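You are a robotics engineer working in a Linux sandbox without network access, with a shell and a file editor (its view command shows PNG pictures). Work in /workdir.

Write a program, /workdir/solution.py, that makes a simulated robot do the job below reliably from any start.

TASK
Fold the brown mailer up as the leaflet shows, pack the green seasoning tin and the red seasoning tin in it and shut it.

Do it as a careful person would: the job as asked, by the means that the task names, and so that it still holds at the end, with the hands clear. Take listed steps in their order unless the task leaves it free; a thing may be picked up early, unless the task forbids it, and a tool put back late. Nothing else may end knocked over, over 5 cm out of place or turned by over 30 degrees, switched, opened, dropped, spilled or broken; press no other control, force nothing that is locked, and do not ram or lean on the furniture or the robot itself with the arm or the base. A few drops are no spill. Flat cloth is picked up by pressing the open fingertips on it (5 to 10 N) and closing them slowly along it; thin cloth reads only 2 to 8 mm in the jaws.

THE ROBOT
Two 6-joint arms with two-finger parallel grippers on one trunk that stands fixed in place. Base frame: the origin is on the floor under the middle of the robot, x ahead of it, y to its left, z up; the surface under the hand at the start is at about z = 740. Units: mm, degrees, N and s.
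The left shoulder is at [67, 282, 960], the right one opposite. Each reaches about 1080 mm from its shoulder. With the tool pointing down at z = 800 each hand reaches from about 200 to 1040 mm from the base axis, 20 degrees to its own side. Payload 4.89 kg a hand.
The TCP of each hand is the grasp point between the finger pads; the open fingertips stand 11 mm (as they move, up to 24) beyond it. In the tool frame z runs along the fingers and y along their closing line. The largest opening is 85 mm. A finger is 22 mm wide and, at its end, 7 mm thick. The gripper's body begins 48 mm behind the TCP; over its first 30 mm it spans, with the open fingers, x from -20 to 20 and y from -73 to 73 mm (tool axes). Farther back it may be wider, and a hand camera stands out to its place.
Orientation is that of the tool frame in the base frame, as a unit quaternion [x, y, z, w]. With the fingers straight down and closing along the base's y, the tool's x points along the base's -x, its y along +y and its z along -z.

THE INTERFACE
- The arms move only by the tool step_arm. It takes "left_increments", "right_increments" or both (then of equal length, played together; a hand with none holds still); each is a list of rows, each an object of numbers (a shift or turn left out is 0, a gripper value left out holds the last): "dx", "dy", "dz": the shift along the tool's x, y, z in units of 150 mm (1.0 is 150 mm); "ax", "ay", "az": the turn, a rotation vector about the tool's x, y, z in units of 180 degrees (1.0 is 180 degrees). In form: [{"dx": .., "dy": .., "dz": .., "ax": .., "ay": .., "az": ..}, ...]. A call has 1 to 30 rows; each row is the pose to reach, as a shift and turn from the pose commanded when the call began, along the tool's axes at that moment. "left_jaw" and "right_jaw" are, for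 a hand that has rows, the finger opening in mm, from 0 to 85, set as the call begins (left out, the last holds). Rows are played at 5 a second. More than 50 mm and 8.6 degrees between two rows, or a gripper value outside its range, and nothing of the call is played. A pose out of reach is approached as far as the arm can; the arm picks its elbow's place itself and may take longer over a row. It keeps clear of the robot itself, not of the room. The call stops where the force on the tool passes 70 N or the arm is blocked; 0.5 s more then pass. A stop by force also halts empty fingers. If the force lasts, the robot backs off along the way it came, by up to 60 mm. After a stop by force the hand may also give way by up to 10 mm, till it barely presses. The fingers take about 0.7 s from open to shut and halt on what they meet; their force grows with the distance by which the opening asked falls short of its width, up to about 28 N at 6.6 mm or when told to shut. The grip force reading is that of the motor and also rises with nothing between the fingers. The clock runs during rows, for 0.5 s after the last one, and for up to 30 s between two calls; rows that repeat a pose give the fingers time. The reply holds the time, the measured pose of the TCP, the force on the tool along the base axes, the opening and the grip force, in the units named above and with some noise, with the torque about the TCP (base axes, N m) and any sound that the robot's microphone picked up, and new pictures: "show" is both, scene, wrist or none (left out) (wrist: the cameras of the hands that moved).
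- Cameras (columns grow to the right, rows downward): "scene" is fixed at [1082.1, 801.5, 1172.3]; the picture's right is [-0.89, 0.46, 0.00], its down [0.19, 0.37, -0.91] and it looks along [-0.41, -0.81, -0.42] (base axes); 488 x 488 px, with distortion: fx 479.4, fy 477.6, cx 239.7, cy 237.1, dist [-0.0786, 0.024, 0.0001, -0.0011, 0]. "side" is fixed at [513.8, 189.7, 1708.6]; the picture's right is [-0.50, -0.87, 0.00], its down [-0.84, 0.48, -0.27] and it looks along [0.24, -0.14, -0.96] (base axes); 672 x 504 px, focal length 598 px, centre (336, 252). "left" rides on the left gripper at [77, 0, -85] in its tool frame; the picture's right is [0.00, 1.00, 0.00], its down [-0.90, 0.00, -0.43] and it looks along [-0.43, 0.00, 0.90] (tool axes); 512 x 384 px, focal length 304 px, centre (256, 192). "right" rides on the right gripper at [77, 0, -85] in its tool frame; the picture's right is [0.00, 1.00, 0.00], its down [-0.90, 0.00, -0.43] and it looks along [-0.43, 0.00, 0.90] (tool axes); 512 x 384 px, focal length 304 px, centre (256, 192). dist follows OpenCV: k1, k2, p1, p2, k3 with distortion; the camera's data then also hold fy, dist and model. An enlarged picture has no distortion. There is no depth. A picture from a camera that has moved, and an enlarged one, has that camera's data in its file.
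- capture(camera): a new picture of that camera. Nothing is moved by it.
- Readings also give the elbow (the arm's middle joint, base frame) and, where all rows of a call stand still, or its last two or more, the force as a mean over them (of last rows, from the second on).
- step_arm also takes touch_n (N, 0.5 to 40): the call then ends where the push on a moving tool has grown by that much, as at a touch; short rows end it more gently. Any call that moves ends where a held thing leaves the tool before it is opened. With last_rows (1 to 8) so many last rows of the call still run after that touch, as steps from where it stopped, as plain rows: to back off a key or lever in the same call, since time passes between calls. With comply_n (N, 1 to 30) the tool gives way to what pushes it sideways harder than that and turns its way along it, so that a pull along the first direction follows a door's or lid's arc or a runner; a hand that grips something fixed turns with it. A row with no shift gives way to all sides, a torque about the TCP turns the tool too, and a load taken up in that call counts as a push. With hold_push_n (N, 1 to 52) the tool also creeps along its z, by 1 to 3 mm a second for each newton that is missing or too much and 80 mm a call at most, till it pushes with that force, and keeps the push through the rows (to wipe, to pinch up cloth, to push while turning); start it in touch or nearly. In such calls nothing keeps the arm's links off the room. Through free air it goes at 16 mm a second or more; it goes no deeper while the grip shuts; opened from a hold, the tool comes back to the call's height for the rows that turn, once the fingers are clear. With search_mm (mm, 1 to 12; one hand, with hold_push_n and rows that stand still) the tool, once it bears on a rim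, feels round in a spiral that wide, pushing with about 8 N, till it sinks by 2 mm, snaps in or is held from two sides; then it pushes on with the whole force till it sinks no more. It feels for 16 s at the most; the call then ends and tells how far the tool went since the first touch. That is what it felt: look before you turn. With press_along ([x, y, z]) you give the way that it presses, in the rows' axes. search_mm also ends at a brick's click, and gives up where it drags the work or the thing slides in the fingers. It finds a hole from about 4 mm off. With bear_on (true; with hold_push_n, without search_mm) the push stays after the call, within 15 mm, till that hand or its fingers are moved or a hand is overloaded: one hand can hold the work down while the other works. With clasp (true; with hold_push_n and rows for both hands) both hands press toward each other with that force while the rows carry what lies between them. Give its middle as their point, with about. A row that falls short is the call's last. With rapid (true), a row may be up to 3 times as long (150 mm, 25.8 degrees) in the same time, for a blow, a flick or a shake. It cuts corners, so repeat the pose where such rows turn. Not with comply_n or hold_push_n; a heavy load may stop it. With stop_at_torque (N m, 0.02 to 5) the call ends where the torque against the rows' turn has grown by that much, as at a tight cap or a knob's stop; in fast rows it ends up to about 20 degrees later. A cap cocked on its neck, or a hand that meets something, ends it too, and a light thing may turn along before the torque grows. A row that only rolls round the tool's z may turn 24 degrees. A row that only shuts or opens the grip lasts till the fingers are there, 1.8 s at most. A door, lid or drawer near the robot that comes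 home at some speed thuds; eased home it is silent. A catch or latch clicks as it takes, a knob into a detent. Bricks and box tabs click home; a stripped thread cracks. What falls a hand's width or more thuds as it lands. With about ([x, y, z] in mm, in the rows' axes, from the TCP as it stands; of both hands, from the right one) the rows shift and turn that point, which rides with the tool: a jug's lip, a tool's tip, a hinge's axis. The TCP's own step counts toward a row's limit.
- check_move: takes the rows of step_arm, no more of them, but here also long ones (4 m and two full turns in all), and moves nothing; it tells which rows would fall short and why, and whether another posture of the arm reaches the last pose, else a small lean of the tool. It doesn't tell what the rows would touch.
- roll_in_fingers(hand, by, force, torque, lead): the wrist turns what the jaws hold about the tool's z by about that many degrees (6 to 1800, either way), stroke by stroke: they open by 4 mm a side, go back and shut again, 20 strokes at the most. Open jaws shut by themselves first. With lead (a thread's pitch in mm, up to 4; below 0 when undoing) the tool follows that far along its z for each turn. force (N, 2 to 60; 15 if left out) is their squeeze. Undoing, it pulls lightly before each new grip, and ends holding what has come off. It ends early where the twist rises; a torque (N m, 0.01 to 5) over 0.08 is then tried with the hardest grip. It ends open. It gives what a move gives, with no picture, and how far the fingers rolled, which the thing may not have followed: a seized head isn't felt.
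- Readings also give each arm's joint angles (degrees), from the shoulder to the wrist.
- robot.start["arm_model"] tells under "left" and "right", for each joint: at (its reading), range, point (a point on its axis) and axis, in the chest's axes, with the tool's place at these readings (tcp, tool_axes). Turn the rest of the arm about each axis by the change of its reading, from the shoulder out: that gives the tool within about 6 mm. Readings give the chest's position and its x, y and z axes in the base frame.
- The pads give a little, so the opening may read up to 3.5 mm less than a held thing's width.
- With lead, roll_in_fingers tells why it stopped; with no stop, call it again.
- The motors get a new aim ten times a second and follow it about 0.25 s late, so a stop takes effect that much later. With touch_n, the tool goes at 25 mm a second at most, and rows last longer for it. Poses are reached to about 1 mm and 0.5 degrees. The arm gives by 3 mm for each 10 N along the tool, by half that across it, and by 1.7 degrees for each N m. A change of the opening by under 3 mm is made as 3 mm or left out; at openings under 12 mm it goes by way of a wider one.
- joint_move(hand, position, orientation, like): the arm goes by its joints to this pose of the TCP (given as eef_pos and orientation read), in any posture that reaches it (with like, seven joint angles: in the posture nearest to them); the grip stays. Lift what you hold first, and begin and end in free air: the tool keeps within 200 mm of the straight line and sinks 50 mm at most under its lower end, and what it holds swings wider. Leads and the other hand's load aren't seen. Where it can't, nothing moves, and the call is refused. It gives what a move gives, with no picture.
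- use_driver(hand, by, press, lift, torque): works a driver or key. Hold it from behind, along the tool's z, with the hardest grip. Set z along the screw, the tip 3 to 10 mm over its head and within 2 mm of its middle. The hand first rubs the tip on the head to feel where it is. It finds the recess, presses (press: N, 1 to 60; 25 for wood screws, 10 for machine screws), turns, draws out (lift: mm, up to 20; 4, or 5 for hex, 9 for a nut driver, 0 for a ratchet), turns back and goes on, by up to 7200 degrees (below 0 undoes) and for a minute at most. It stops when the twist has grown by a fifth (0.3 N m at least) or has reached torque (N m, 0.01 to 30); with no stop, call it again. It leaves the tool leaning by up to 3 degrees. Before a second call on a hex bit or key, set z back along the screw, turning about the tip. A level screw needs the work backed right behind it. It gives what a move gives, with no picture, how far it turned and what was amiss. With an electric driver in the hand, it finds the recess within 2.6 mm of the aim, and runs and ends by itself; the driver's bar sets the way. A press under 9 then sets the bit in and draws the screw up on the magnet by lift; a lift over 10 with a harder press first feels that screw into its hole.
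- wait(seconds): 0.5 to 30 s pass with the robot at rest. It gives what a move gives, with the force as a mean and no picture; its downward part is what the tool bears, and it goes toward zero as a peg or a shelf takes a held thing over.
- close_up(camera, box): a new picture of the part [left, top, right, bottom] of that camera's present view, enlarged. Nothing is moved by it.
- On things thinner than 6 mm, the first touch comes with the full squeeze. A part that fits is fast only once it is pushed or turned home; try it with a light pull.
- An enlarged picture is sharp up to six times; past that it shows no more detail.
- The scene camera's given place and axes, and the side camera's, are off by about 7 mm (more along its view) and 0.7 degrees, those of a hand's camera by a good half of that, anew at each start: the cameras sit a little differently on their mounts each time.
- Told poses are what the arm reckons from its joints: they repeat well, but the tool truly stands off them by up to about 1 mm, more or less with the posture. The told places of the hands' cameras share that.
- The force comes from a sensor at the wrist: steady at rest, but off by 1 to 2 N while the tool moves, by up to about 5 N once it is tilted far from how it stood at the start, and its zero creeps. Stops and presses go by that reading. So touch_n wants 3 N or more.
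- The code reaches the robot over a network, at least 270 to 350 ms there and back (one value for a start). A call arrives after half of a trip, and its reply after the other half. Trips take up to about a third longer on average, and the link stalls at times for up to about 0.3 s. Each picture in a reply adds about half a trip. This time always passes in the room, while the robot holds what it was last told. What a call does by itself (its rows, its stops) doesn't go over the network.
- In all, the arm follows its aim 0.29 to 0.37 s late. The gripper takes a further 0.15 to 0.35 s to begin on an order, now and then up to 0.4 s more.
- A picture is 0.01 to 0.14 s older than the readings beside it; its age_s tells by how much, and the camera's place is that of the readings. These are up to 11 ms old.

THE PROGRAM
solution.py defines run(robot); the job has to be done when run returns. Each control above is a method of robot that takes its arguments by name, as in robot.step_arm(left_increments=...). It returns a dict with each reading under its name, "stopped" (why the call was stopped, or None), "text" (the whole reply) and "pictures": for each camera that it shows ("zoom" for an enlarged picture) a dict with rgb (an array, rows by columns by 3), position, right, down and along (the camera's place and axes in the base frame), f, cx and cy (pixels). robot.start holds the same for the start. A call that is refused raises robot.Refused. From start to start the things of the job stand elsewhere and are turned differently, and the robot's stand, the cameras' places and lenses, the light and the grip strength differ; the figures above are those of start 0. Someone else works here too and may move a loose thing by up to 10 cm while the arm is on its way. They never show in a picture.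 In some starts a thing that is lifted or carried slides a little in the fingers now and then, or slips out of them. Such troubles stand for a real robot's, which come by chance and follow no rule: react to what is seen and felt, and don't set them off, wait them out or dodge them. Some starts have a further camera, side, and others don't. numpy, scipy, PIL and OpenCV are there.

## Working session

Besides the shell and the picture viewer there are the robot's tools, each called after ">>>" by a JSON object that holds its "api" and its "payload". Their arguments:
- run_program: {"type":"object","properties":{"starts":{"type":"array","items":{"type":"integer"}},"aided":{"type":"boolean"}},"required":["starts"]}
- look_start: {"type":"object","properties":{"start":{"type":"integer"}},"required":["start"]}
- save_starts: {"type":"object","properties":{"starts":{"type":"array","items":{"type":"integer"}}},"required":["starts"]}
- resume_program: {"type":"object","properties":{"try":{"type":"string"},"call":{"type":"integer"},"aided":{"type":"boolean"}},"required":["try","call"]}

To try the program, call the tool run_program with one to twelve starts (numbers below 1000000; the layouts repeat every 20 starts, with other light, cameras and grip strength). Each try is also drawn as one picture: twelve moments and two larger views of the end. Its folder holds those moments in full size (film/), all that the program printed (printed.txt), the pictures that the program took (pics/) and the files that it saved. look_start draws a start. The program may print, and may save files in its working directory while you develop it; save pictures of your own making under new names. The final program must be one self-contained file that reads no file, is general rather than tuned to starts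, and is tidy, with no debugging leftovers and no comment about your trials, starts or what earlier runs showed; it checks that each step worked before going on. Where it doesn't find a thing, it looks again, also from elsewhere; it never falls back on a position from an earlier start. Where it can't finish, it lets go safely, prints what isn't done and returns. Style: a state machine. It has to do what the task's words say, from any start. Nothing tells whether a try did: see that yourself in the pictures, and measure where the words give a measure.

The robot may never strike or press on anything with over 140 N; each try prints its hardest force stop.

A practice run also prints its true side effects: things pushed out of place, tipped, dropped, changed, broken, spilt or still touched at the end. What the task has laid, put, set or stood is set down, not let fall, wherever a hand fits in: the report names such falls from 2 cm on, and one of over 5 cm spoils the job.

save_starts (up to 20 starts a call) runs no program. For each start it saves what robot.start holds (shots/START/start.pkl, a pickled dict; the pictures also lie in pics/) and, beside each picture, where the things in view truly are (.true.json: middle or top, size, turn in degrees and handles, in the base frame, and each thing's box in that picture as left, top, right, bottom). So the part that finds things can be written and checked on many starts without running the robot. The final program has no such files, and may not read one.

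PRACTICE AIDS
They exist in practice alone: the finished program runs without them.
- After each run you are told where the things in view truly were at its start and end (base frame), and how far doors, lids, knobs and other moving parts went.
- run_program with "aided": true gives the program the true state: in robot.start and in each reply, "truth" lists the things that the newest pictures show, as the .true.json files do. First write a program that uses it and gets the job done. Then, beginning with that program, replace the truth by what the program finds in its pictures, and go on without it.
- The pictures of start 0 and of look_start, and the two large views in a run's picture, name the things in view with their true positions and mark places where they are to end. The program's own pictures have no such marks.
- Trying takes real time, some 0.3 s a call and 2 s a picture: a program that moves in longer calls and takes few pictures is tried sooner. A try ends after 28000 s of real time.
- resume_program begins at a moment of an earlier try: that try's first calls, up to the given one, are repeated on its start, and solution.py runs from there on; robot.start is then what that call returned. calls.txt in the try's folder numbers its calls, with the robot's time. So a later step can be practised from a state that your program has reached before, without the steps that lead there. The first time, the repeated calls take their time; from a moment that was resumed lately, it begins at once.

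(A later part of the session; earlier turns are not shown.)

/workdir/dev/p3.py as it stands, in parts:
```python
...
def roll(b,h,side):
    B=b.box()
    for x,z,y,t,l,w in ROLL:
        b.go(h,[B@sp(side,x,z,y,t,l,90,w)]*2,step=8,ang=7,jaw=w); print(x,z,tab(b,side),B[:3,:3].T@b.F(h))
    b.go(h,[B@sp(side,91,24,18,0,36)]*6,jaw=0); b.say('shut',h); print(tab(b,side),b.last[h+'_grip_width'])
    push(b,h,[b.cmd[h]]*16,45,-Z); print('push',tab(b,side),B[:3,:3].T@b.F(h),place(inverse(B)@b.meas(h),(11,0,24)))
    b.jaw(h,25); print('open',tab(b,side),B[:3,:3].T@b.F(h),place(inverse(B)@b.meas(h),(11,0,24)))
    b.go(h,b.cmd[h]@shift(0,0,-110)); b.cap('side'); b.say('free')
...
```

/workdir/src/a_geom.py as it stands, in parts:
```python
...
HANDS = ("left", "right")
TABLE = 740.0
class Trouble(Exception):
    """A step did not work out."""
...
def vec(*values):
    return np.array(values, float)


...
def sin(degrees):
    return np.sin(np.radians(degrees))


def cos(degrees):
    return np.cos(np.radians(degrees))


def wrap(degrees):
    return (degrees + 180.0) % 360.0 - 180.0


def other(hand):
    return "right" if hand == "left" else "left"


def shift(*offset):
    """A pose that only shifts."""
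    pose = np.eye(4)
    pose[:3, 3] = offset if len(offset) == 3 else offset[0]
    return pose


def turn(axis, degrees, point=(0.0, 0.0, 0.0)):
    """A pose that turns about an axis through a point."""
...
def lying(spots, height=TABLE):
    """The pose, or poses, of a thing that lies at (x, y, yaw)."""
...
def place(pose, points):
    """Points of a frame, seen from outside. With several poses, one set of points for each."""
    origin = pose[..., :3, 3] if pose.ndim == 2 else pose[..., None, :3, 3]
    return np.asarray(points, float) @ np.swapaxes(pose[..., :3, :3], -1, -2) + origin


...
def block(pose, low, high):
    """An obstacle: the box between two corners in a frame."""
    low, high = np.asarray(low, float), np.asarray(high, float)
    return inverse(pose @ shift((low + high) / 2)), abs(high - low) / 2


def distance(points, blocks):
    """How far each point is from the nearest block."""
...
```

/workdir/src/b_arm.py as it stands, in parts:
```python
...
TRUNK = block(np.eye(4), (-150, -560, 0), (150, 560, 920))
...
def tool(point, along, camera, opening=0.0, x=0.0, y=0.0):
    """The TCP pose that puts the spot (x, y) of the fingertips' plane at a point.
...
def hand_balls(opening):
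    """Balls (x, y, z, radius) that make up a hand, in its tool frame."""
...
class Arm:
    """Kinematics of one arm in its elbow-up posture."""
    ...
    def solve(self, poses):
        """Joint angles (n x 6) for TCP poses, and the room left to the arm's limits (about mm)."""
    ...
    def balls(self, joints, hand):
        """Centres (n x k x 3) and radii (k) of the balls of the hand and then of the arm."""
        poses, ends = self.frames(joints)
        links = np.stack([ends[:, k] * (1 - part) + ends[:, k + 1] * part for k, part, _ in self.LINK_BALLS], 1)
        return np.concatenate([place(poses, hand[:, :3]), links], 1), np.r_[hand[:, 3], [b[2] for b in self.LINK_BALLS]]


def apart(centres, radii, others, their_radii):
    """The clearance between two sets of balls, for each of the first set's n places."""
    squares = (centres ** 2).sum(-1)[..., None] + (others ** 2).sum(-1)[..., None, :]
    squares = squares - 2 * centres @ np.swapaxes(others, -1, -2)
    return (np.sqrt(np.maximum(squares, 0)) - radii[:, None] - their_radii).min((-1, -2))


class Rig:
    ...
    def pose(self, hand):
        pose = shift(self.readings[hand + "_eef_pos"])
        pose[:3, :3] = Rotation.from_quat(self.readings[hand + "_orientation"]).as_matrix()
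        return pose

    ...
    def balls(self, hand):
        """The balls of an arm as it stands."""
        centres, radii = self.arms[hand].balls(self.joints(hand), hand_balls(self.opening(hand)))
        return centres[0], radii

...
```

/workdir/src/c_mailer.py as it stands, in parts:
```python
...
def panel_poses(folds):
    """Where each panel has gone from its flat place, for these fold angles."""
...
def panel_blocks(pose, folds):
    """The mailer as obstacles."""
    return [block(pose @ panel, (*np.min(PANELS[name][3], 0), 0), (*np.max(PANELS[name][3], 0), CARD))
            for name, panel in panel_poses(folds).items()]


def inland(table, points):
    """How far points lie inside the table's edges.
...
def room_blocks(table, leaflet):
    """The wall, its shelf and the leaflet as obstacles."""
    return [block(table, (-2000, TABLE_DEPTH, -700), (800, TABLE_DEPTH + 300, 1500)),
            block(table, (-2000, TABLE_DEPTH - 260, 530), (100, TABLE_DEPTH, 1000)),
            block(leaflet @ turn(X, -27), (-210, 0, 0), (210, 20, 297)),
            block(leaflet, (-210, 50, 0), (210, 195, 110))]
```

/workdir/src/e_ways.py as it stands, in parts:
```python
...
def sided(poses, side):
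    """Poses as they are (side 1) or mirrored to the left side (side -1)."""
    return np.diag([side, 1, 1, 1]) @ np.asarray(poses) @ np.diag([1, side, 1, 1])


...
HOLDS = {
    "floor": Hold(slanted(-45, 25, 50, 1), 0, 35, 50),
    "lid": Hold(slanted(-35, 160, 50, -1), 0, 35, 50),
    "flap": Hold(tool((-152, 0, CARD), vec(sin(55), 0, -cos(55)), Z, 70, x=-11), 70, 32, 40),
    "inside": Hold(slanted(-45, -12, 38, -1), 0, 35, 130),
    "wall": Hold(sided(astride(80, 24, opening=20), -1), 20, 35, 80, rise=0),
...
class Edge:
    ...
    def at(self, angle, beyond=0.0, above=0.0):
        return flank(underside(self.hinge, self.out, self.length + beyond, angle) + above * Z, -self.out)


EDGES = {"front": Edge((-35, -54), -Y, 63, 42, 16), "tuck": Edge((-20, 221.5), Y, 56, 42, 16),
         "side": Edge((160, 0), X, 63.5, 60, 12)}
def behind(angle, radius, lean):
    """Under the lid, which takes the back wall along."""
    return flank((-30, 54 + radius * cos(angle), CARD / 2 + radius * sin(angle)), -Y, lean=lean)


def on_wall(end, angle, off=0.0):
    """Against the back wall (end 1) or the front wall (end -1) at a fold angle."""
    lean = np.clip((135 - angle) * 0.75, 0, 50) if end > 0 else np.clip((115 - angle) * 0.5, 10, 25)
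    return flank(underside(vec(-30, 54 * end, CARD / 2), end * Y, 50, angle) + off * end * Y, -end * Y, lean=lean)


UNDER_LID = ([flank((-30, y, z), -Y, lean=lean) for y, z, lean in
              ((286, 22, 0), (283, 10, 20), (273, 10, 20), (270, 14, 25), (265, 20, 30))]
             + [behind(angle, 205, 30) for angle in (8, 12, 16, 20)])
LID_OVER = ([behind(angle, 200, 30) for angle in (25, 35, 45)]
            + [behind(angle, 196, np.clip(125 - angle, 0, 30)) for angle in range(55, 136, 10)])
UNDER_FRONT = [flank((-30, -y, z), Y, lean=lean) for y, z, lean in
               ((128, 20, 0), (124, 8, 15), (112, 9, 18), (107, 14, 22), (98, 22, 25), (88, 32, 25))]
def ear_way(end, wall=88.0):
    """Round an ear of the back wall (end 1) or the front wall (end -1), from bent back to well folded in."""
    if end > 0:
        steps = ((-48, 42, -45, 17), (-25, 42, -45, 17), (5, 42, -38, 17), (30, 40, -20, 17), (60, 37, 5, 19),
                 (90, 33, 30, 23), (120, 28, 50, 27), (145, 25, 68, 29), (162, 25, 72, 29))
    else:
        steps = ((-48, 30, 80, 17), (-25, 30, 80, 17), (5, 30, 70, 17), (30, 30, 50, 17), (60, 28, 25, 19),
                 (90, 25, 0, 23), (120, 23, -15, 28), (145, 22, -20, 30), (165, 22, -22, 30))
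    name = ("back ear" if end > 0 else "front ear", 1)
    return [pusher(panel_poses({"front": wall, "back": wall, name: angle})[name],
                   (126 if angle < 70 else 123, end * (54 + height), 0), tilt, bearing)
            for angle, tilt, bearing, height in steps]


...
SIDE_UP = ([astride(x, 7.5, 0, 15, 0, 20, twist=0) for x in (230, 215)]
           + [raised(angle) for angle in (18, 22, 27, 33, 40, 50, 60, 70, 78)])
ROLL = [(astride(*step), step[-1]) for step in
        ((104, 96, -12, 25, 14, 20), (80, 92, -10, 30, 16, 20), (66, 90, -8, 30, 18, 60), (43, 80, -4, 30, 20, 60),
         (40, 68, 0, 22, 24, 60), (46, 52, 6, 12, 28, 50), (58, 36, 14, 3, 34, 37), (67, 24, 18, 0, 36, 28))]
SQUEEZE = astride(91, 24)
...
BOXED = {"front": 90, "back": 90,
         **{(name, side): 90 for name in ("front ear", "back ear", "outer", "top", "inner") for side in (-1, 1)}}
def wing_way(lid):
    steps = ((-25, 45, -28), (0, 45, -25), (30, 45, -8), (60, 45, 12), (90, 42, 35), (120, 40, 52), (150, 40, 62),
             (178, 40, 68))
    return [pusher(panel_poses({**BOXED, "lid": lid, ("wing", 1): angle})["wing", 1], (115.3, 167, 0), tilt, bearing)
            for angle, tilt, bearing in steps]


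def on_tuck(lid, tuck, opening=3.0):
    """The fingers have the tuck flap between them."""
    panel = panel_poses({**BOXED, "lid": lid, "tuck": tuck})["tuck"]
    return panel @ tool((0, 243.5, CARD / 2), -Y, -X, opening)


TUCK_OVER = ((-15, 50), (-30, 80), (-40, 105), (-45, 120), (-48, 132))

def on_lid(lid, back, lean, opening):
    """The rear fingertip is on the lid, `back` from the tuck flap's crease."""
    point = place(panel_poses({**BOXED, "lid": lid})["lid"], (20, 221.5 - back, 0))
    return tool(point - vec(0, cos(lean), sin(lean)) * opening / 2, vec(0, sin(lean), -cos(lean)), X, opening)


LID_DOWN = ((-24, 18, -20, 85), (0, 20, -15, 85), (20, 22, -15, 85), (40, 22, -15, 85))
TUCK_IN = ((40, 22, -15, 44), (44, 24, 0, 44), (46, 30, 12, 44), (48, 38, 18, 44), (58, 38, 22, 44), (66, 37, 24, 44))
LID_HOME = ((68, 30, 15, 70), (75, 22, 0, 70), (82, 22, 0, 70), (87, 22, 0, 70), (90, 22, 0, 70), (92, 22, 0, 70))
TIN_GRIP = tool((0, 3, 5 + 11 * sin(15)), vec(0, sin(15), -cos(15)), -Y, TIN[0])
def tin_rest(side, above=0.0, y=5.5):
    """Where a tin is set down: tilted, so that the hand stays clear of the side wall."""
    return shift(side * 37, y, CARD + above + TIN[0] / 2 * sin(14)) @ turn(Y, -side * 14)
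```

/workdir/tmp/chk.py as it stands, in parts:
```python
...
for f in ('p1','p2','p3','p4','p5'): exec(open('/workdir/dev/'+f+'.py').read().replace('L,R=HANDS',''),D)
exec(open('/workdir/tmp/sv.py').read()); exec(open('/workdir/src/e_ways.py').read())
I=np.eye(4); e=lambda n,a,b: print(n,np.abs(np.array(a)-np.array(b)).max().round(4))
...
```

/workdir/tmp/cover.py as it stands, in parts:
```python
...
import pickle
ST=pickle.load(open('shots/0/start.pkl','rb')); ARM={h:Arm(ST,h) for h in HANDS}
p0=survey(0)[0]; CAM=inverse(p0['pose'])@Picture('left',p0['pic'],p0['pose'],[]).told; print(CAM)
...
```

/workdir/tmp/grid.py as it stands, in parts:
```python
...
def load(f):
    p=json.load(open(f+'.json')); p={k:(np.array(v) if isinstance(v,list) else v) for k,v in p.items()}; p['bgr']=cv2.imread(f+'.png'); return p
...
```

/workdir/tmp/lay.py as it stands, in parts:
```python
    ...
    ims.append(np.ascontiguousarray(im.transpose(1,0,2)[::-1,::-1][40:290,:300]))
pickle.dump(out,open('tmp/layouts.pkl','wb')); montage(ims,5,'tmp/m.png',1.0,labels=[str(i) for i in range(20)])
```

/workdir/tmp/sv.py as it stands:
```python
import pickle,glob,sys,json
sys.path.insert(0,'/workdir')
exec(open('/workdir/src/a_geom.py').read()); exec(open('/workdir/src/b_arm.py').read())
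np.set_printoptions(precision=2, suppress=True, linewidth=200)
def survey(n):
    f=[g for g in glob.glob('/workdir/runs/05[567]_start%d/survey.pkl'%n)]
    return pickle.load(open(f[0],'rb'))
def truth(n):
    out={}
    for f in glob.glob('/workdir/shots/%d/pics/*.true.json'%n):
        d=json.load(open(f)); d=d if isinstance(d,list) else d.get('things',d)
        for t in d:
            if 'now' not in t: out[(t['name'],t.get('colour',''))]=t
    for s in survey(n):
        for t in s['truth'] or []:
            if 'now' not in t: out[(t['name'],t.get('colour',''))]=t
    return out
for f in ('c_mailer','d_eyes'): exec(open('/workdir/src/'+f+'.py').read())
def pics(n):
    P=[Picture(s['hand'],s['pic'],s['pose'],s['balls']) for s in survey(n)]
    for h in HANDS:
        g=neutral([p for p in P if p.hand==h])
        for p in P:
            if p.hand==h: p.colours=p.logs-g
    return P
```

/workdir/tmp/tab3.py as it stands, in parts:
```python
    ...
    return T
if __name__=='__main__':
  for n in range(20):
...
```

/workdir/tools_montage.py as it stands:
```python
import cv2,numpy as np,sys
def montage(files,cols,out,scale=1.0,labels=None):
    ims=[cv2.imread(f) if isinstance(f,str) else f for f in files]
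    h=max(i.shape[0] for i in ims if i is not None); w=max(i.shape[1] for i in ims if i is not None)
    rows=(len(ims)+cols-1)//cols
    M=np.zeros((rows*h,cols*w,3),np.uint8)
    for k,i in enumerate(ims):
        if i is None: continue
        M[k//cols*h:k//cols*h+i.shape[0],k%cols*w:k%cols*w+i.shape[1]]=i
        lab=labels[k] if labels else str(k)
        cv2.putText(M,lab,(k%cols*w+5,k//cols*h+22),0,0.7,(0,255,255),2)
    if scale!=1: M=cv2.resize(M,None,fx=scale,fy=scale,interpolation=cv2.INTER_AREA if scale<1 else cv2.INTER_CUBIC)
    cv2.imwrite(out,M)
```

```bash
cd /workdir && sed -i 's/tool((0, 243.5, CARD \/ 2), -Y, -X, opening)/tool((0, 243.5, CARD \/ 2), -Y, X, opening)/' src/e_ways.py && cat > tmp/feas.py <<'P'
exec(open('/workdir/tmp/sv.py').read()); exec(open('/workdir/src/e_ways.py').read())
from tools_montage import montage
import time
ST=pickle.load(open('shots/0/start.pkl','rb')); ARM={h:Arm(ST,h) for h in HANDS}; LAY=pickle.load(open('tmp/layouts.pkl','rb'))
WALLS={'front':90,'back':90,'tuck':20}
def done(s): return {(n,s):90 for n in ('front ear','back ear','outer','top','inner')}
ed=lambda k:[EDGES[k].at(0,7,6),EDGES[k].at(EDGES[k].angle)]
ears=[w for e in (1,-1) for w in ear_way(e)[::2]]
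side=ed('side')+[SIDE_UP[0],SIDE_UP[-1]]+[ROLL[k][0] for k in (0,3,5,7)]+[SQUEEZE@shift(0,0,-90)]
W={**BOXED,'tuck':20}
TASKS={'front':('floor',ed('front'),{},[(-35,-125)]),'tuck':('lid',ed('tuck'),{},[(-20,286)]),
 'back':('flap',[UNDER_LID[1],behind(45,200,30),behind(95,196,30),LID_OVER[-1],on_wall(1,62,90),on_wall(1,72),on_wall(1,156)],{},[]),
 'front2':('flap',[UNDER_FRONT[1],UNDER_FRONT[-1],on_wall(-1,72),on_wall(-1,156)],WALLS,[]),
 'ears1':('inside',ears,WALLS,[]),'side1':('inside',side,WALLS,[(232,0)]),
 'ears2':('wall',ears,{**WALLS,**done(-1)},[]),'side2':('wall',side,{**WALLS,**done(-1)},[(232,0)]),
 'wing':('wall',wing_way(0)[::2]+wing_way(0)[-1:],W,[]),'tuckf':('wall',[on_tuck(0,20)@shift(0,0,-50),on_tuck(*TUCK_OVER[1]),on_tuck(*TUCK_OVER[-1])],W,[]),
 'shut':('edge',[on_lid(*LID_DOWN[0])@shift(0,0,-30),on_lid(*LID_DOWN[-1]),on_lid(*TUCK_IN[-1]),on_lid(*LID_HOME[-1])],W,[])}
def outline(folds):
    P=panel_poses(folds); return np.vstack([place(P[n],[(x,y,0) for x,y in PANELS[n][3]]) for n in PANELS])
def margin(task,hand,s,spots,table,blocks,detail=False):
    hold,work,folds,feel=TASKS[task]; B=lying(spots); H=HOLDS[hold]; M=np.diag([s,1,1])
    parts={}
    base=np.array([(x,y,0) for x in (-93,93) for y in (-54,54)]+[(x,y,0) for x,y in feel]+[(*H.pose[:2,3]+24*H.pose[:2,2],0)])@M
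    parts['table']=inland(table,place(B,base)).min(1)+5
    keep=np.flatnonzero(parts['table']>0); out=np.full(len(spots),-99.)
    Bk=B[keep]; wp=Bk[:,None]@sided(work,s); hp=Bk[:,None]@sided([H.pose,H.entry],s)
    q,r=ARM[hand].solve(wp); qh,rh=ARM[other(hand)].solve(hp)
    room=np.minimum(r.reshape(len(keep),-1).min(1),rh.reshape(len(keep),-1).min(1)); ok=room>0
    out[keep]=np.minimum(room,parts['table'][keep])
    keep=keep[ok]; n=len(keep)
    if not n: return out
    q=q.reshape(len(ok),-1,6)[ok]; qh=qh.reshape(len(ok),-1,6)[ok]; shape=hand_balls(20); k=len(shape)
    c,rad=ARM[hand].balls(q,shape); ch,_=ARM[other(hand)].balls(qh,hand_balls(H.opening)); c=c.reshape(n,-1,len(rad),3); ch=ch.reshape(n,2,-1,3)
    allc=np.concatenate([c,ch],1)
    obst=np.minimum((distance(allc,blocks)-rad).min((1,2)),distance(place(B[keep],outline(folds)@M),blocks).min(1))
    low=np.minimum((allc[:,:,k:,2]-TABLE-rad[k:]).min((1,2)),(distance(allc[:,:,:k],[TRUNK])-rad[:k]).min((1,2)))
    a=np.minimum(apart(c[:,:,k-2:],rad[k-2:],ch[:,:1],rad),apart(c[:,:,:k-2],rad[:k-2],ch[:,:1,k-2:],rad[k-2:])).min(1)
    out[keep]=np.min([out[keep],obst,low,a],0)
    if detail: print(task,'room',room,'obst',obst,'low',low,'apart',a)
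    return out
G=np.stack(np.meshgrid(np.arange(280,860,25),np.arange(-400,620,25),np.arange(-180,180,15),indexing='ij'),-1); SP=G.reshape(-1,3).astype(float)
if __name__=='__main__':
  for n in map(int,sys.argv[1:]):
    t=time.time(); l=LAY[n]; table=lying(l['table']); blocks=room_blocks(table,lying(l['leaflet'])); res={}
    for task in TASKS:
        line='%-7s'%task
        for hand in HANDS:
            for s in (1,-1):
                m=res[task,hand,s]=margin(task,hand,s,SP,table,blocks); line+=' | %s%+d n=%4d max %3.0f %-16s'%(hand[0],s,(m>15).sum(),m.max(),SP[m.argmax()].astype(int))
        print(line)
    pickle.dump(res,open('tmp/feas%d.pkl'%n,'wb')); print(n,time.time()-t)
P
python3 tmp/feas.py 11 3
```

```text
front   | l+1 n=1241 max 105 [ 530 -250  150] | l-1 n=1427 max  75 [ 505 -250  -90] | r+1 n=1629 max  74 [755  25  30]    | r-1 n=1233 max  89 [655 -50  45]   
tuck    | l+1 n= 994 max  74 [ 530 -275  -30] | l-1 n= 447 max  94 [ 455 -300  -45] | r+1 n= 535 max  53 [ 505 -200 -120] | r-1 n= 912 max  65 [ 605 -150 -180]
back    | l+1 n= 536 max  57 [655 -50  60]    | l-1 n=  27 max  44 [ 555 -125  -45] | r+1 n= 229 max  55 [ 530 -125 -135] | r-1 n= 625 max  64 [ 605 -125   60]
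front2  | l+1 n= 528 max 100 [ 505 -250  135] | l-1 n=1427 max  86 [ 605 -200  -75] | r+1 n=1651 max  79 [ 555 -125 -135] | r-1 n= 804 max  79 [ 555 -125   45]
ears1   | l+1 n= 425 max  92 [ 605 -175  120] | l-1 n= 645 max  91 [ 580 -175  -90] | r+1 n= 526 max  89 [ 680  -75 -120] | r-1 n= 150 max  71 [630 -25  45]   
side1   | l+1 n= 227 max  71 [ 605 -300  150] | l-1 n= 895 max 105 [ 605 -350  -90] | r+1 n=1177 max  99 [ 730 -275  -90] | r-1 n= 548 max  66 [655   0  45]   
ears2   | l+1 n= 155 max  35 [ 655 -200  120] | l-1 n= 919 max  81 [805  50 -60]    | r+1 n=1082 max  81 [ 730 -225 -120] | r-1 n=  23 max  23 [630 -50  90]   
side2   | l+1 n=  99 max  41 [ 605 -250  120] | l-1 n= 948 max  51 [ 630 -375 -105] | r+1 n=1211 max  51 [ 705 -375 -105] | r-1 n= 244 max  41 [ 630 -250  120]
wing    | l+1 n= 301 max  43 [ 580 -125  135] | l-1 n=1249 max  69 [ 630 -375  -75] | r+1 n=1531 max  69 [ 630 -350 -105] | r-1 n=  75 max  36 [ 580 -125   90]
tuckf   | l+1 n=   0 max  -0 [ 605 -125  -60] | l-1 n=   0 max  -0 [ 605 -125  -60] | r+1 n=   0 max  -0 [680  25   0]    | r-1 n=   0 max  -0 [ 455 -200 -135]
shut    | l+1 n= 673 max  74 [680 -75 120]    | l-1 n= 601 max  73 [ 630 -100  -60] | r+1 n=1420 max  88 [ 680  -50 -120] | r-1 n=1530 max  88 [705 -75  60]   
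11 15.53133749961853
front   | l+1 n=1055 max  83 [480 250 150]    | l-1 n= 791 max  73 [405 250 -30]    | r+1 n= 628 max  75 [505 250 -90]    | r-1 n= 997 max 106 [405 275  45]   
tuck    | l+1 n= 459 max  66 [480 375 150]    | l-1 n= 491 max  63 [355 225 -45]    | r+1 n= 636 max  86 [ 380  375 -150] | r-1 n= 372 max  67 [ 405  400 -135]
back    | l+1 n= 168 max  56 [630 250 120]    | l-1 n= 221 max  53 [655 250 165]    | r+1 n=  22 max  41 [ 430  200 -120] | r-1 n=  77 max  52 [ 605  200 -150]
front2  | l+1 n= 695 max  74 [405 225 150]    | l-1 n= 638 max  73 [405 225 -30]    | r+1 n= 448 max  73 [555 275 -75]    | r-1 n= 663 max  98 [380 275  60]   
ears1   | l+1 n=   6 max  21 [630 200 135]    | l-1 n=  45 max  39 [605 200 -45]    | r+1 n= 262 max  85 [530 275 -90]    | r-1 n= 182 max  66 [555 225  75]   
side1   | l+1 n= 409 max  55 [430 525  90]    | l-1 n= 363 max  73 [655 250 -60]    | r+1 n= 213 max  86 [555 400 -75]    | r-1 n= 233 max  80 [405 375  75]   
ears2   | l+1 n=   0 max  12 [455 175  30]    | l-1 n= 211 max  56 [680 200 -30]    | r+1 n= 343 max  71 [ 655  250 -105] | r-1 n= 105 max  35 [655 200  60]   
side2   | l+1 n= 251 max  41 [405 350  75]    | l-1 n= 424 max  51 [630 350 -60]    | r+1 n= 239 max  50 [630 325 -75]    | r-1 n= 176 max  40 [430 350  75]   
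wing    | l+1 n=  12 max  30 [580 175  90]    | l-1 n= 566 max  69 [705 275 -30]    | r+1 n= 565 max  69 [ 730  250 -105] | r-1 n= 220 max  42 [505 375  75]   
tuckf   | l+1 n=   0 max  -0 [330 325   0]    | l-1 n=   0 max  -0 [ 380  250 -180] | r+1 n=   0 max  -0 [430 450 -15]    | r-1 n=   0 max  -0 [405 450  15]   
shut    | l+1 n=1170 max  88 [530 250 135]    | l-1 n=1110 max  77 [480 225 -30]    | r+1 n= 350 max  67 [ 455  225 -105] | r-1 n= 277 max  74 [480 225  90]   
3 13.893559455871582
```

```bash
cd /workdir && python3 - <<'P'
import sys; sys.argv=['x']
exec(open('tmp/feas.py').read())
l=LAY[11]; table=lying(l['table']); blocks=room_blocks(table,lying(l['leaflet']))
for t in TASKS: margin(t,'right',1,np.array([(690,-90,-95.),(550,-114,-135)]),table,blocks,True)
for a in TUCK_OVER:
    TASKS['x']=('wall',[on_tuck(*a)],W,[]); print(a,on_tuck(*a)[:3,3],end=' '); margin('x','right',1,np.array([(690,-90,-95.)]),table,blocks,True)
P
```

```text
front room [-1.07 78.52] obst [72.4] low [119.09] apart [74.73]
back room [-173.53   57.15] obst [33.68] low [100.24] apart [106.86]
front2 room [50.33 80.53] obst [133.12 264.62] low [100.24 100.24] apart [109.85  97.88]
ears1 room [80.16 31.33] obst [-12.09 241.51] low [138.14 118.51] apart [114.05 114.05]
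side1 room [92.66 13.42] obst [133.12 274.34] low [122.64 121.12] apart [112.6 112.6]
ears2 room [80.16 31.33] obst [-12.09 241.51] low [123.68 118.51] apart [80.8  80.46]
side2 room [107.18  13.42] obst [133.12 274.37] low [122.64 121.12] apart [51. 51.]
wing room [78.39 34.81] obst [ 57.97 252.64] low [123.68 122.84] apart [69.36 69.36]
tuckf room [93.09 -5.76] obst [148.06] low [5.37] apart [-1.74]
shut room [ 54.4  121.43] obst [ 77.52 153.16] low [149.9 149.9] apart [87.78 81.72]
(-15, 50) [  0.    54.47 203.39] x room [152.67] obst [148.06] low [123.68] apart [47.19]
(-30, 80) [  0.    70.76 184.78] x room [138.69] obst [148.06] low [123.68] apart [8.48]
(-40, 105) [  0.    79.18 164.13] x room [126.84] obst [148.06] low [117.91] apart [-26.04]
(-45, 120) [  0.    83.14 150.38] x room [121.43] obst [148.06] low [57.4] apart [-25.42]
(-48, 132) [  0.    85.58 139.27] x room [93.09] obst [148.06] low [5.37] apart [-1.74]
```

```bash
cd /workdir && python3 - <<'P'
s=open('src/e_ways.py').read()
s=s.replace("return panel @ tool((0, 243.5, CARD / 2), -Y, X, opening)","return panel @ tool((20, 243.5, CARD / 2), vec(-sin(25), -cos(25), 0), vec(cos(25), -sin(25), 0), opening)")
s=s.replace("TUCK_OVER = ((-15, 50), (-30, 80), (-40, 105), (-45, 120), (-48, 132))","TUCK_OVER = ((-15, 50), (-30, 80), (-40, 105), (-45, 120))")
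open('src/e_ways.py','w').write(s)
s=open('tmp/feas.py').read()
s=s.replace("        print(line)\n","")
open('tmp/feas.py','w').write(s)
P
cat > tmp/dp.py <<'P'
import sys; ns=list(map(int,sys.argv[1:])); sys.argv=['x']; __name__='x'
exec(open('tmp/feas.py').read())
def mv(a,b): 
    d=np.linalg.norm(a[:,None,:2]-b[None,:,:2],axis=2); t=abs(wrap(a[:,None,2]-b[None,:,2])); return np.where((d<1)&(t<1),0,1+d/400+t/60)
for n in ns:
    res=pickle.load(open('tmp/feas%d.pkl'%n,'rb')); best=None
    for s1 in (1,-1):
        stages=[(('front',),0,2),(('tuck',),0,2),(('back',),0,2),(('front2',),0,2),(('ears1',),s1,2),(('side1',),s1,2),(('ears2',),-s1,1),(('side2',),-s1,1),(('wing',),-s1,1),(('wing',),s1,1),(('tuckf',),0,1),(('shut',),0,1)]
        prev=LAY[n]['blank'][None]; cost=np.zeros(1); hist=[]
        for names,s,w in stages:
            opts=[(h,t) for h in HANDS for t in ((s,) if s else (1,-1))]
            M=np.array([np.min([res[k,h,t] for k in names],0) for h,t in opts]); m=M.max(0); idx=np.flatnonzero(m>3)
            if not len(idx): print(n,'none',names); break
            idx=idx[np.argsort(-m[idx])[:2500]]
            tot=cost[:,None]+w*mv(prev,SP[idx]); hist.append((names,idx,tot.argmin(0),[opts[k] for k in M.argmax(0)[idx]],m[idx]))
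            cost=tot.min(0)+3*(1-np.minimum(m[idx],40)/40)**2; prev=SP[idx]
        else:
            if best is None or cost.min()<best[0]: best=(cost.min(),cost.argmin(),hist)
    if not best: continue
    c,k,hist=best; out=[]
    for names,idx,back,opts,m in hist[::-1]: out.append((names[0],SP[idx[k]].astype(int),opts[k],m[k])); k=back[k]
    line='%2d c=%.1f'%(n,c); last=None
    for name,sp,(h,s),m in out[::-1]:
        if last is None or (sp!=last).any(): line+='\n     (%d,%d,%d):'%tuple(sp)
        last=sp; line+=' %s %s%s%d'%(name,h[0],'+-'[s<0],m)
    print(line)
P
(python3 tmp/feas.py 0 1 2 3 4 5 6 7 8 9 >/dev/null & python3 tmp/feas.py 10 11 12 13 14 15 16 17 18 19 > /dev/null; wait); python3 tmp/dp.py $(seq 0 19)
```

```text
 0 c=6.7
     (580,25,-150): front r+38 tuck r-44 back r-32
     (555,25,-120): front2 r+56 ears1 r+56 side1 r+52 ears2 l-39 side2 l-51 wing l-56 wing r+56 tuckf l-52 shut l-56
 1 c=9.9
     (405,250,-45): front r-60 tuck l-45 back l-25 front2 l-59
     (605,250,-45): ears1 l-33 side1 l-31
     (580,275,-90): ears2 r+41 side2 r+39 wing r+41 wing l-31 tuckf l-51 shut l-50
 2 c=5.9
     (605,0,-135): front l-26 tuck r-28 back r-20 front2 r+44 ears1 r+72 side1 r+52
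     (555,0,-120): ears2 l-39 side2 l-39 wing l-39 wing r+39 tuckf l-39 shut l-39
 3 c=11.6
     (530,275,-120): front l-37 tuck r-34 back l-10 front2 l-12 ears1 r+24 side1 r+23
     (530,200,-105): ears2 l-17 side2 l-33 wing l-45 wing r+35 tuckf l-45 shut l-45
 4 c=5.4
     (630,-25,-135): front l-44 tuck r-29 back r+30 front2 r+33 ears1 r+76 side1 r+56
     (530,-50,-120): ears2 l-40 side2 l-40 wing l-40 wing r+40 tuckf l-40 shut l-40
 5 c=5.7
     (530,-50,-120): front l-51 tuck r+67 back r+41 front2 r+71 ears1 r+43 side1 r+32 ears2 l-43 side2 l-51 wing l-69 wing r+46 tuckf l-50 shut r+87
 6 c=9.9
     (480,150,-120): front l-39 tuck r+21 back r+39 front2 r+32 ears1 l-17 side1 l-30
     (580,275,-90): ears2 r+41 side2 r+39 wing r+41 wing l-27 tuckf l-51 shut l-48
 7 c=7.5
     (455,50,-105): front r+41 tuck r+47 back r+28 front2 r+47 ears1 l-17 side1 l-38
     (530,175,-105): ears2 r+38 side2 r+38 wing r+38 wing l-41 tuckf l-52 shut r+78
 8 c=5.1
     (530,-25,-120): front l-49 tuck r+68 back r+51 front2 r+74 ears1 r+49 side1 r+35 ears2 l-46 side2 l-51 wing l-69 wing r+52 tuckf l-51 shut r+85
 9 c=9.4
     (555,300,-120): front l-44 tuck l-34 back l-14 front2 l-20 ears1 r+35 side1 r+36
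     (555,250,-105): ears2 l-25 side2 l-39 wing l-48 wing r+41 tuckf l-47 shut l-46
10 c=8.2
     (480,-50,-45): front r+44 tuck l+54 back l-42
     (505,-50,-90): front2 l-57 ears1 r+33 side1 r+55 ears2 l-57 side2 l-49 wing l-57 wing r+58 tuckf r+49 shut l-87
11 c=7.3
     (630,-100,-150): front l-42 tuck r-28 back r-42
     (580,-125,-105): front2 l-52 ears1 r+40 side1 r+66 ears2 l-34 side2 l-43 wing l-66 wing r+60 tuckf l-49 shut r+66
12 c=7.2
     (555,125,-60): front r+43 tuck l-61 back l-38 front2 l-49 ears1 l-36 side1 l-36
     (580,225,-90): ears2 r+46 side2 r+37 wing r+46 wing l-66 tuckf l-50 shut l-66
13 c=6.0
     (630,-25,-135): front l-38 tuck r-29 back r-24 front2 r+33 ears1 r+76 side1 r+56
     (605,-50,-105): ears2 l-38 side2 l-44 wing l-69 wing r+69 tuckf l-49 shut r+69
14 c=6.5
     (555,-125,-120): front l-30 tuck r+41 back r+19 front2 r+63 ears1 r+36 side1 r+35
     (555,-150,-105): ears2 l-46 side2 l-43 wing l-53 wing r+48 tuckf l-49 shut r+66
15 c=7.3
     (505,125,-120): front r+70 tuck r+52 back r+26 front2 r+50 ears1 l-26 side1 l-43 ears2 r+39
     (505,175,-120): side2 r+27 wing r+39 wing l-40 tuckf r+39 shut r+62
16 c=8.2
     (455,225,-75): front r+33 tuck l-25 back l-10 front2 l-37 ears1 r+31 side1 r+31
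     (555,100,-75): ears2 l-37 side2 l-41 wing l-41 wing r+41 tuckf l-41 shut l-41
17 c=7.6
     (505,100,-120): front r+71 tuck r+57 back r+36 front2 r+57 ears1 l-29 side1 l-47 ears2 r+39
     (505,150,-120): side2 r+34 wing r+42 wing l-44 tuckf r+42 shut r+65
18 c=7.4
     (580,-50,-150): front r+40 tuck r-46 back r-32
     (555,-25,-120): front2 r+40 ears1 r+40 side1 r+40 ears2 l-30 side2 l-40 wing l-40 wing r+40 tuckf l-40 shut l-40
19 c=6.2
     (505,-125,-60): front l-53 tuck l-53 back l-27 front2 l-50 ears1 r+26 side1 r+43
     (605,-175,-60): ears2 l-58 side2 l-30 wing l-69 wing r+41 tuckf l-52 shut r+87
```

```bash
cd /workdir
cat >> src/e_ways.py <<'P'

def tin_way(side):
    """The tin's way into the box, between the wings and under the tuck flap."""
    return [shift(0, -70, 90), shift(0, -10, 80), shift(0, 0, 70), shift(0, 1, 30), tin_rest(side, 8, y=2), tin_rest(side, 6)]


FLOOR_PRESS = tool((0, -8, CARD), -Z, -Y, 80)
BOARD_PRESS = tool((0, 0, BOARD[2]), -Z, -Y, 70)
HALF_TURN = turn(Z, 180)

P
cat > src/f_plan.py <<'P'

# ---------------------------------------------------------------- where to work

def outline_of(folds):
    """Points along the edges of all panels."""
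    points = []
    for name, pose in panel_poses(folds).items():
        corners = np.c_[PANELS[name][3], np.zeros(len(PANELS[name][3]))]
        for a, b in zip(corners, np.roll(corners, 1, 0)):
            points += list(place(pose, np.linspace(a, b, int(np.linalg.norm(b - a) / 35) + 1, endpoint=False)))
    return np.array(points)[np.unique(np.round(np.array(points) / 14), axis=0, return_index=True)[1]]


BOARD_OUTLINE = np.array([(x, y, 5) for x in np.linspace(-60, 60, 5) for y in np.linspace(-95, 95, 7)])


def board_block(spot):
    return block(lying(spot), (*-BOARD[:2] / 2, 0), (*BOARD[:2] / 2, BOARD[2] + TIN[2]))


class Stage:
    """What a step needs: a hold, unbroken ways for the working hand, and the table under some points."""

    def __init__(self, hold, ways, folds, on_table=()):
        self.hold, self.ways = HOLDS.get(hold), ways
        self.work = np.concatenate(ways)
        self.held = np.array([self.hold.pose, self.hold.entry]) if hold else np.zeros((0, 4, 4))
        points = [(x, y) for x in (-93, 93) for y in (-54, 54)] + list(on_table)
        if hold:
            points.append(place(self.hold.pose, 20 * Z)[:2])
        self.on_table = np.c_[points, np.zeros(len(points))]
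        shape = hand_balls(30)
        hands = place(np.concatenate([self.work, self.held]), shape[:, :3]).reshape(-1, 3)
        self.outline = outline_of(folds)
        balls = np.vstack([np.c_[hands, np.resize(shape[:, 3], len(hands))], np.c_[self.outline, 0 * self.outline[:, 0]]])
        self.low = balls[balls[:, 2] - balls[:, 3] < 60]


def make_stages():
    walls = {"front": 90, "back": 90, "tuck": 20}
    half = {**walls, **{name: 90 for name in BOXED if name[1] == -1}}
    boxed = {**BOXED, "tuck": 20}
    stroke = {name: [edge.at(0, 7, 6), edge.at(edge.angle)] for name, edge in EDGES.items()}
    ears = [ear_way(1)[::2], ear_way(-1)[::2]]
    side = [stroke["side"], [SIDE_UP[0], SIDE_UP[-1]] + [ROLL[k][0] for k in (0, 3, 5, 7)] + [SQUEEZE @ shift(0, 0, -90)]]
    lid = [on_lid(*LID_DOWN[0]) @ shift(0, 0, -40), on_lid(*LID_DOWN[-1]), on_lid(*TUCK_IN[-1]), on_lid(*LID_HOME[-1])]
    return {
        "crease front": Stage("floor", [stroke["front"]], {}, [(-35, -125)]),
        "crease tuck": Stage("lid", [stroke["tuck"]], {}, [(-20, 286)]),
        "back": Stage("flap", [[UNDER_LID[1], UNDER_LID[4], LID_OVER[2], LID_OVER[7], LID_OVER[-1]],
                               [on_wall(1, 58, 45), on_wall(1, 110), on_wall(1, 156)]], {}),
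        "front": Stage("flap", [[UNDER_FRONT[1], UNDER_FRONT[-1], on_wall(-1, 72), on_wall(-1, 156)]], walls),
        "first ears": Stage("inside", ears, walls),
        "first side": Stage("inside", side, walls, [(232, 0)]),
        "second ears": Stage("wall", ears, half),
        "second side": Stage("wall", side, half, [(232, 0)]),
        "second wing": Stage("wall", [wing_way(0)[::2] + wing_way(0)[-1:]], boxed),
        "first wing": Stage("wall", [wing_way(0)[::2] + wing_way(0)[-1:]], boxed),
        "tuck": Stage("wall", [[on_tuck(0, 20) @ shift(0, 0, -50)] + [on_tuck(*step) for step in TUCK_OVER[1::2]]], boxed),
        "pack": Stage(None, [np.array([tin_way(1)[0], tin_rest(1), tin_rest(-1)]) @ TIN_GRIP], boxed),
        "shut": Stage("edge", [lid], boxed),
    }


STAGES = make_stages()


def travel(a, b):
    """The effort of sliding the mailer from each of the spots a to each of the spots b."""
    far = np.linalg.norm(a[:, None, :2] - b[None, :, :2], axis=2)
    turned = abs(wrap(a[:, None, 2] - b[None, :, 2]))
    return np.where(far + turned < 1, 0, 1 + far / 400 + turned / 60)


class Planner:
    """Chooses where the board waits, and for each stage where the mailer lies and which hand works on which side."""

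    def __init__(self, arms, table, leaflet):
        self.arms, self.table, self.blocks = arms, table, room_blocks(table, leaflet)
        self.random = np.random.default_rng(1)
        grid = np.mgrid[250:1000:25, -800:800:25].reshape(2, -1).T.astype(float)
        self.grid = grid[inland(table, np.c_[grid, np.full(len(grid), TABLE)]) > 55]

    def reach(self, hand, poses, blocks, opening=30.0):
        """The room that one arm has at poses (any shape x 4 x 4), with its joints and balls."""
        shape = hand_balls(opening)
        joints, room = self.arms[hand].solve(poses)
        centres, radii = self.arms[hand].balls(joints, shape)
        links = slice(len(shape), None)
        room = np.min([room, (distance(centres, blocks) - radii).min(1),
                       (centres[:, links, 2] - radii[links]).min(1) - TABLE,
                       (distance(centres[:, :len(shape)], [TRUNK]) - shape[:, 3]).min(1)], axis=0)
        size = poses.shape[:-2]
        return room.reshape(size), joints.reshape(size + (6,)), centres.reshape(size + (-1, 3)), radii

    def margin(self, stage, hand, side, spots):
        """The least room (about mm) that a stage has with the mailer at each spot."""
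        boxes = lying(spots)
        margin = inland(self.table, place(boxes, stage.on_table * (side, 1, 1))).min(1) + 5
        for arm, pose in [(hand, pose) for pose in stage.work] + [(other(hand), pose) for pose in stage.held]:
            left = margin > 0
            margin[left] = np.minimum(margin[left], self.arms[arm].solve(boxes[left] @ sided(pose, side))[1])
        left = margin > 0
        if not left.any():
            return margin
        boxes = boxes[left]
        room, joints, centres, radii = self.reach(hand, boxes[:, None] @ sided(stage.work, side), self.blocks)
        jumps = abs(np.diff(joints[..., 5], axis=1)) > 180
        jumps[:, np.cumsum([len(way) for way in stage.ways])[:-1] - 1] = False
        limits = [margin[left], room.min(1), np.where(jumps.any(1), -99, 99),
                  distance(place(boxes, stage.outline * (side, 1, 1)), self.blocks).min(1)]
        if stage.hold:
            room, _, holder, _ = self.reach(other(hand), boxes[:, None] @ sided(stage.held, side), self.blocks)
            fingers, rest = slice(0, -len(Arm.LINK_BALLS) - 2), slice(-len(Arm.LINK_BALLS) - 2, None)
            limits += [room.min(1), apart(centres[:, :, rest], radii[rest], holder[:, :1], radii).min(1),
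                       apart(centres[:, :, fingers], radii[fingers], holder[:, :1, rest], radii[rest]).min(1)]
        margin[left] = np.min(limits, axis=0)
        return margin

    def off_board(self, stage, side, spots, board):
        """How far a stage keeps from the board."""
        points = place(lying(spots), stage.low[:, :3] * (side, 1, 1))
        return (distance(points, [board_block(board)]) - stage.low[:, 3]).min(1) - 10

    def slide(self, outline, start, goal, blocks, margin=22.0):
        """Spots, close together, that lead a thing over the table from start to goal; None if there is no way."""
        goal = vec(*goal[:2], start[2] + wrap(goal[2] - start[2]))
        stops = np.linspace(start, goal, 4)[1:3] + (self.random.normal(0, 1, (900, 2, 3)) * self.random.uniform(0, 1, (900, 1, 1))
                                                    * (170, 170, 0.4 * abs(goal[2] - start[2]) + 8))
        stops[0] = np.linspace(start, goal, 4)[1:3]
        ways = np.concatenate([np.tile(start, (900, 1, 1)), stops, np.tile(goal, (900, 1, 1))], 1)
        ways = ways[np.argsort(np.linalg.norm(np.diff(ways, axis=1) * (1, 1, 3), axis=2).sum(1))]

        def room(spots):
            poses = lying(spots)
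            points = place(poses, outline)
            return np.min([distance(points, blocks).min(-1), points[..., 0].min(-1) - 100,
                           inland(self.table, poses[..., :3, 3]) - 45], axis=0)

        given, parts = room(np.array([start, goal])), np.linspace(0, 1, 13)[1:, None]
        for batch in np.array_split(ways, 30):
            dense = (batch[:, :-1, None] * (1 - parts) + batch[:, 1:, None] * parts).reshape(len(batch), -1, 3)
            off = np.linalg.norm((dense[:, :, None] - (start, goal)) * (1, 1, 3), axis=3)
            good = (room(dense) >= np.minimum(margin, (given - 1 + 0.04 * off).min(2))).all(1)
            if good.any():
                return np.vstack([start, dense[good.argmax()]])
        return None

    def parkings(self, board):
        """Places for the board, far from the two arms' common ground, each with a hand that reaches the tins there."""
        spots = np.c_[self.grid, np.full(len(self.grid), board[2])]
        points = place(lying(spots), BOARD_OUTLINE)
        free = (inland(self.table, points).min(1) > 8) & (distance(points, self.blocks).min(1) > 25)
        spots, found = spots[free], []
        for hand in HANDS:
            grips = [[shift(0, y, BOARD[2]) @ turn(Z, yaw) @ TIN_GRIP for yaw in (90, -90)] for y in (-50, 50)]
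            grips = np.array(grips + [[BOARD_PRESS, HALF_TURN @ BOARD_PRESS]])
            room = self.reach(hand, lying(spots)[:, None, None] @ grips, self.blocks, 76)[0].max(2).min(1)
            left = spots[room > 25]
            while len(left):
                found.append((left[np.linalg.norm(left[:, :2] - board[:2], axis=1).argmax()], hand))
                left = left[np.linalg.norm(left[:, :2] - found[-1][0][:2], axis=1) > 110]
        return [(spot, hand) for spot, hand in found if 150 < np.linalg.norm(spot[:2] - board[:2]) < 700]

    def sequence(self, options, blank, first):
        """The cheapest choice of one option for each stage, if this side is rolled first."""
        spots, cost, trail = blank[None], np.zeros(1), []
        for name, rows in options.items():
            side = first if name.startswith("first") else -first if name.startswith("second") else None
            rows = rows[(rows[:, 5] > 3) & ((rows[:, 4] == side) | (side is None))]
            rows = rows[np.argsort(-rows[:, 5])]
            rows = rows[np.unique(rows[:, :3], axis=0, return_index=True)[1]]
            rows = rows[np.argsort(-rows[:, 5])[:900]]
            if not len(rows):
                return np.inf, None
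            dragged = list(STAGES).index(name) <= list(STAGES).index("first side")
            total = cost[:, None] + travel(spots, rows[:, :3]) * (1e3 if name == "shut" else 2 if dragged else 1)
            trail.append((name, rows, total.argmin(0)))
            spots, cost = rows[:, :3], total.min(0) + 3 * (1 - np.minimum(rows[:, 5], 40) / 40) ** 2
        stations, index = {}, cost.argmin()
        for name, rows, before in reversed(trail):
            stations[name] = (rows[index, :3], HANDS[int(rows[index, 3])], int(rows[index, 4]), rows[index, 5])
            index = before[index]
        return cost.min(), stations

    def plan(self, blank, board):
        """Returns the board's parking spot and, for each stage, (spot, working hand, side, margin)."""
        spots = np.array([(x, y, yaw) for x, y in self.grid for yaw in range(-180, 180, 15)])
        options = {}
        for name, stage in STAGES.items():
            rows = []
            for (index, hand), side in itertools.product(enumerate(HANDS), (1, -1)):
                margin = self.margin(stage, hand, side, spots)
                rows.append(np.c_[spots, np.tile((index, side), (len(spots), 1)), margin][margin > 3])
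            options[name] = np.vstack(rows)
        shut = outline_of({**BOXED, "lid": 90, "tuck": 90, ("wing", 1): 90, ("wing", -1): 90})
        final = options["shut"]
        final[:, 5] = np.minimum(final[:, 5], distance(place(lying(final[:, :3]), shut), [board_block(board)]).min(1) - 5)
        plans = []
        for parking, hand in self.parkings(board):
            allowed = {}
            for name, rows in options.items():
                rows = rows[(rows[:, 3] == HANDS.index(hand)) | (name != "pack")]
                for side in (1, -1):
                    near = (rows[:, 4] == side) & (np.linalg.norm(rows[:, :2] - parking[:2], axis=1) < 480)
                    rows[near, 5] = np.minimum(rows[near, 5], self.off_board(STAGES[name], side, rows[near, :3], parking))
                allowed[name] = rows
            for first in (1, -1):
                cost, stations = self.sequence(allowed, blank, first)
                if cost < 1e3:
                    plans.append((cost + np.linalg.norm(parking[:2] - board[:2]) / 500, parking, stations))
        for _, parking, stations in sorted(plans, key=lambda entry: entry[0]):
            box = block(lying(stations["shut"][0]), (-95, -56, 0), (95, 56, 68))
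            slides = ((BOARD_OUTLINE, board, parking, panel_blocks(lying(blank), {})),
                      (outline_of({}), blank, stations["crease front"][0], [board_block(parking)]),
                      (BOARD_OUTLINE, parking, board, [box]))
            if all(self.slide(outline, a, b, self.blocks + extra) is not None for outline, a, b, extra in slides):
                return parking, stations
        raise Trouble("there is no place on the table where both hands can work on the mailer")

P
cat > tmp/pl.py <<'P'
exec(open('/workdir/tmp/sv.py').read())
for f in ('e_ways','f_plan'): exec(open('/workdir/src/'+f+'.py').read())
import time
ST=pickle.load(open('shots/0/start.pkl','rb')); ARM={h:Arm(ST,h) for h in HANDS}; LAY=pickle.load(open('tmp/layouts.pkl','rb'))
def show(st):
    line=''; last=None
    for name in STAGES:
        sp,h,s,m=st[name]
        if last is None or (sp!=last).any(): line+=' (%d,%d,%d):'%tuple(sp)
        last=sp; line+=' %s%s%d'%(h[0],'+-'[s<0],m)
    return line
if __name__=='__main__':
  for n in map(int,sys.argv[1:]):
    t=time.time(); l=LAY[n]; P=Planner(ARM,lying(l['table']),lying(l['leaflet']))
    try: park,st=P.plan(l['blank'],l['board']); print(n,'%.0fs'%(time.time()-t),park[:2].astype(int),show(st),flush=True); pickle.dump((park,st),open('tmp/plan%d.pkl'%n,'wb'))
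    except Trouble as e: print(n,e)
P
export OMP_NUM_THREADS=1 OPENBLAS_NUM_THREADS=1; (python3 tmp/pl.py 0 1 2 3 4 5 6 7 8 9 > tmp/a.txt 2>&1 & python3 tmp/pl.py 10 11 12 13 14 15 16 17 18 19 > tmp/b.txt 2>&1; wait); cat tmp/a.txt tmp/b.txt
```

```text
0 41s [ 400 -150]  (675,75,-165): l-44 r-43 r-34 (650,75,-105): r+49 r+32 r+36 l-27 l-48 l-63 r+67 l-50 r-70 r+29
1 26s [775 125]  (400,275,-45): r-55 l-32 l-28 l-42 (425,375,-75): r+26 r+28 (550,150,-75): l-25 l-37 l-37 r+37 l-37 (400,175,-45): r-55 l-42
2 33s [ 725 -375]  (800,175,-135): l-40 (525,0,-135): r+37 r+28 r+40 l-18 l-40 r+40 r+26 r+40 l-38 (650,75,-135): r+49 r-76 r+39
3 29s [725 250]  (350,200,-45): r-35 l-36 l-34 (550,200,-60): r+28 l-19 l-34 (525,300,-105): r+27 r+24 (500,200,-120): r+34 l-36 r+34 (550,400,-135): l-57 l-25
4 45s [ 700 -450]  (550,-100,-120): l-49 r+49 r+43 r+65 r+19 r+35 (550,-100,-105): l-64 l-50 l-64 r+51 (725,25,-60): r+51 r+97 l-36
5 54s [ 450 -200]  (700,125,-150): l-39 r-54 r-50 r-36 (700,150,-135): r+43 r+46 (675,50,-90): l-58 l-41 l-58 r+67 l-49 l-99 l-34
6 30s [900 125]  (425,200,-120): r+48 r+61 r+42 (500,150,-120): r+39 l-22 l-38 r+34 (575,400,-90): r+35 r+39 l-34 l-41 (550,575,-120): l-81 l-16
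7 41s [800  25]  (425,225,-120): r+35 r-42 r+16 (525,200,-120): r+35 r+58 r+59 (575,375,-90): l-22 l-36 l-48 r+37 l-48 (600,550,-120): l-93 l-25
8 35s [ 625 -300]  (725,150,-150): l-42 r-47 r-41 (650,100,-105): r+64 r+42 r+64 l-31 l-41 l-64 (700,125,-105): r+67 l-51 r-82 l-30
9 21s [275 175]  (550,325,-120): l-44 l-38 l-17 (625,325,-105): l-30 r+35 r+37 (550,200,-105): l-25 l-41 l-45 r+43 l-45 r+45 l-37
10 57s [ 600 -275]  (650,150,-15): r+42 l+19 l+48 (650,150,-105): r+70 l-37 l-63 (600,175,-120): r+24 r+30 r+47 l-41 (725,250,-120): r+52 l+85 l-45
11 43s [ 500 -400]  (675,-25,-165): l-30 r-47 r-47 r-45 (675,-25,-135): r+36 r+46 (575,-125,-105): l-39 l-39 l-39 (725,-100,-105): r+67 l-49 r-99 r+33
12 41s [900 100]  (475,125,-120): r+49 r+44 r+31 r+40 l-18 l-32 (575,250,-105): r+49 r+41 r+49 l-49 (675,375,-75): l-50 l+99 l-33
13 45s [ 550 -300]  (725,50,-150): l-42 r-42 r-48 (725,75,-120): r+41 r+38 r+38 (675,-50,-90): l-43 l-43 l-43 r+65 (700,25,-75): r+50 r+68 l-34
14 30s [ 925 -450]  (625,-100,-135): l-48 (575,-50,-135): r-36 r+49 r+49 r+49 r+32 (575,-125,-105): l-39 l-40 l-63 (725,25,-135): r+67 r+53 r+99 r+41
15 43s [375  75]  (500,475,-135): l-38 l-42 l-12 (625,350,-105): l-29 r+43 r+46 (625,125,-105): l-36 l-36 l-36 r+67 r+50 r+74 l-39
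16 34s [875 100]  (475,125,-120): r+47 r+42 r+43 r+40 l-18 l-32 (525,175,-120): r+46 r+19 r+46 l-27 r+46 (475,100,-180): l-87 r-22
17 46s [875  50]  (450,75,-60): r-60 l-58 l-44 l-44 (500,50,-75): l-35 l-39 r+39 (575,175,-75): r+43 r+54 l-54 (625,250,-75): l-49 l+86 l-37
18 29s [ 550 -375]  (675,25,-165): l-40 r-43 r-39 (625,0,-105): r+55 r+44 r+45 l-34 l-32 l-55 (700,50,-120): r+67 l-53 r-89 r+38
19 37s [ 550 -375]  (550,-50,-45): l-38 l-38 l-38 l-43 r+16 r+43 l-43 (675,25,-105): l-51 l-32 r+67 l-50 r+78 r+20
```

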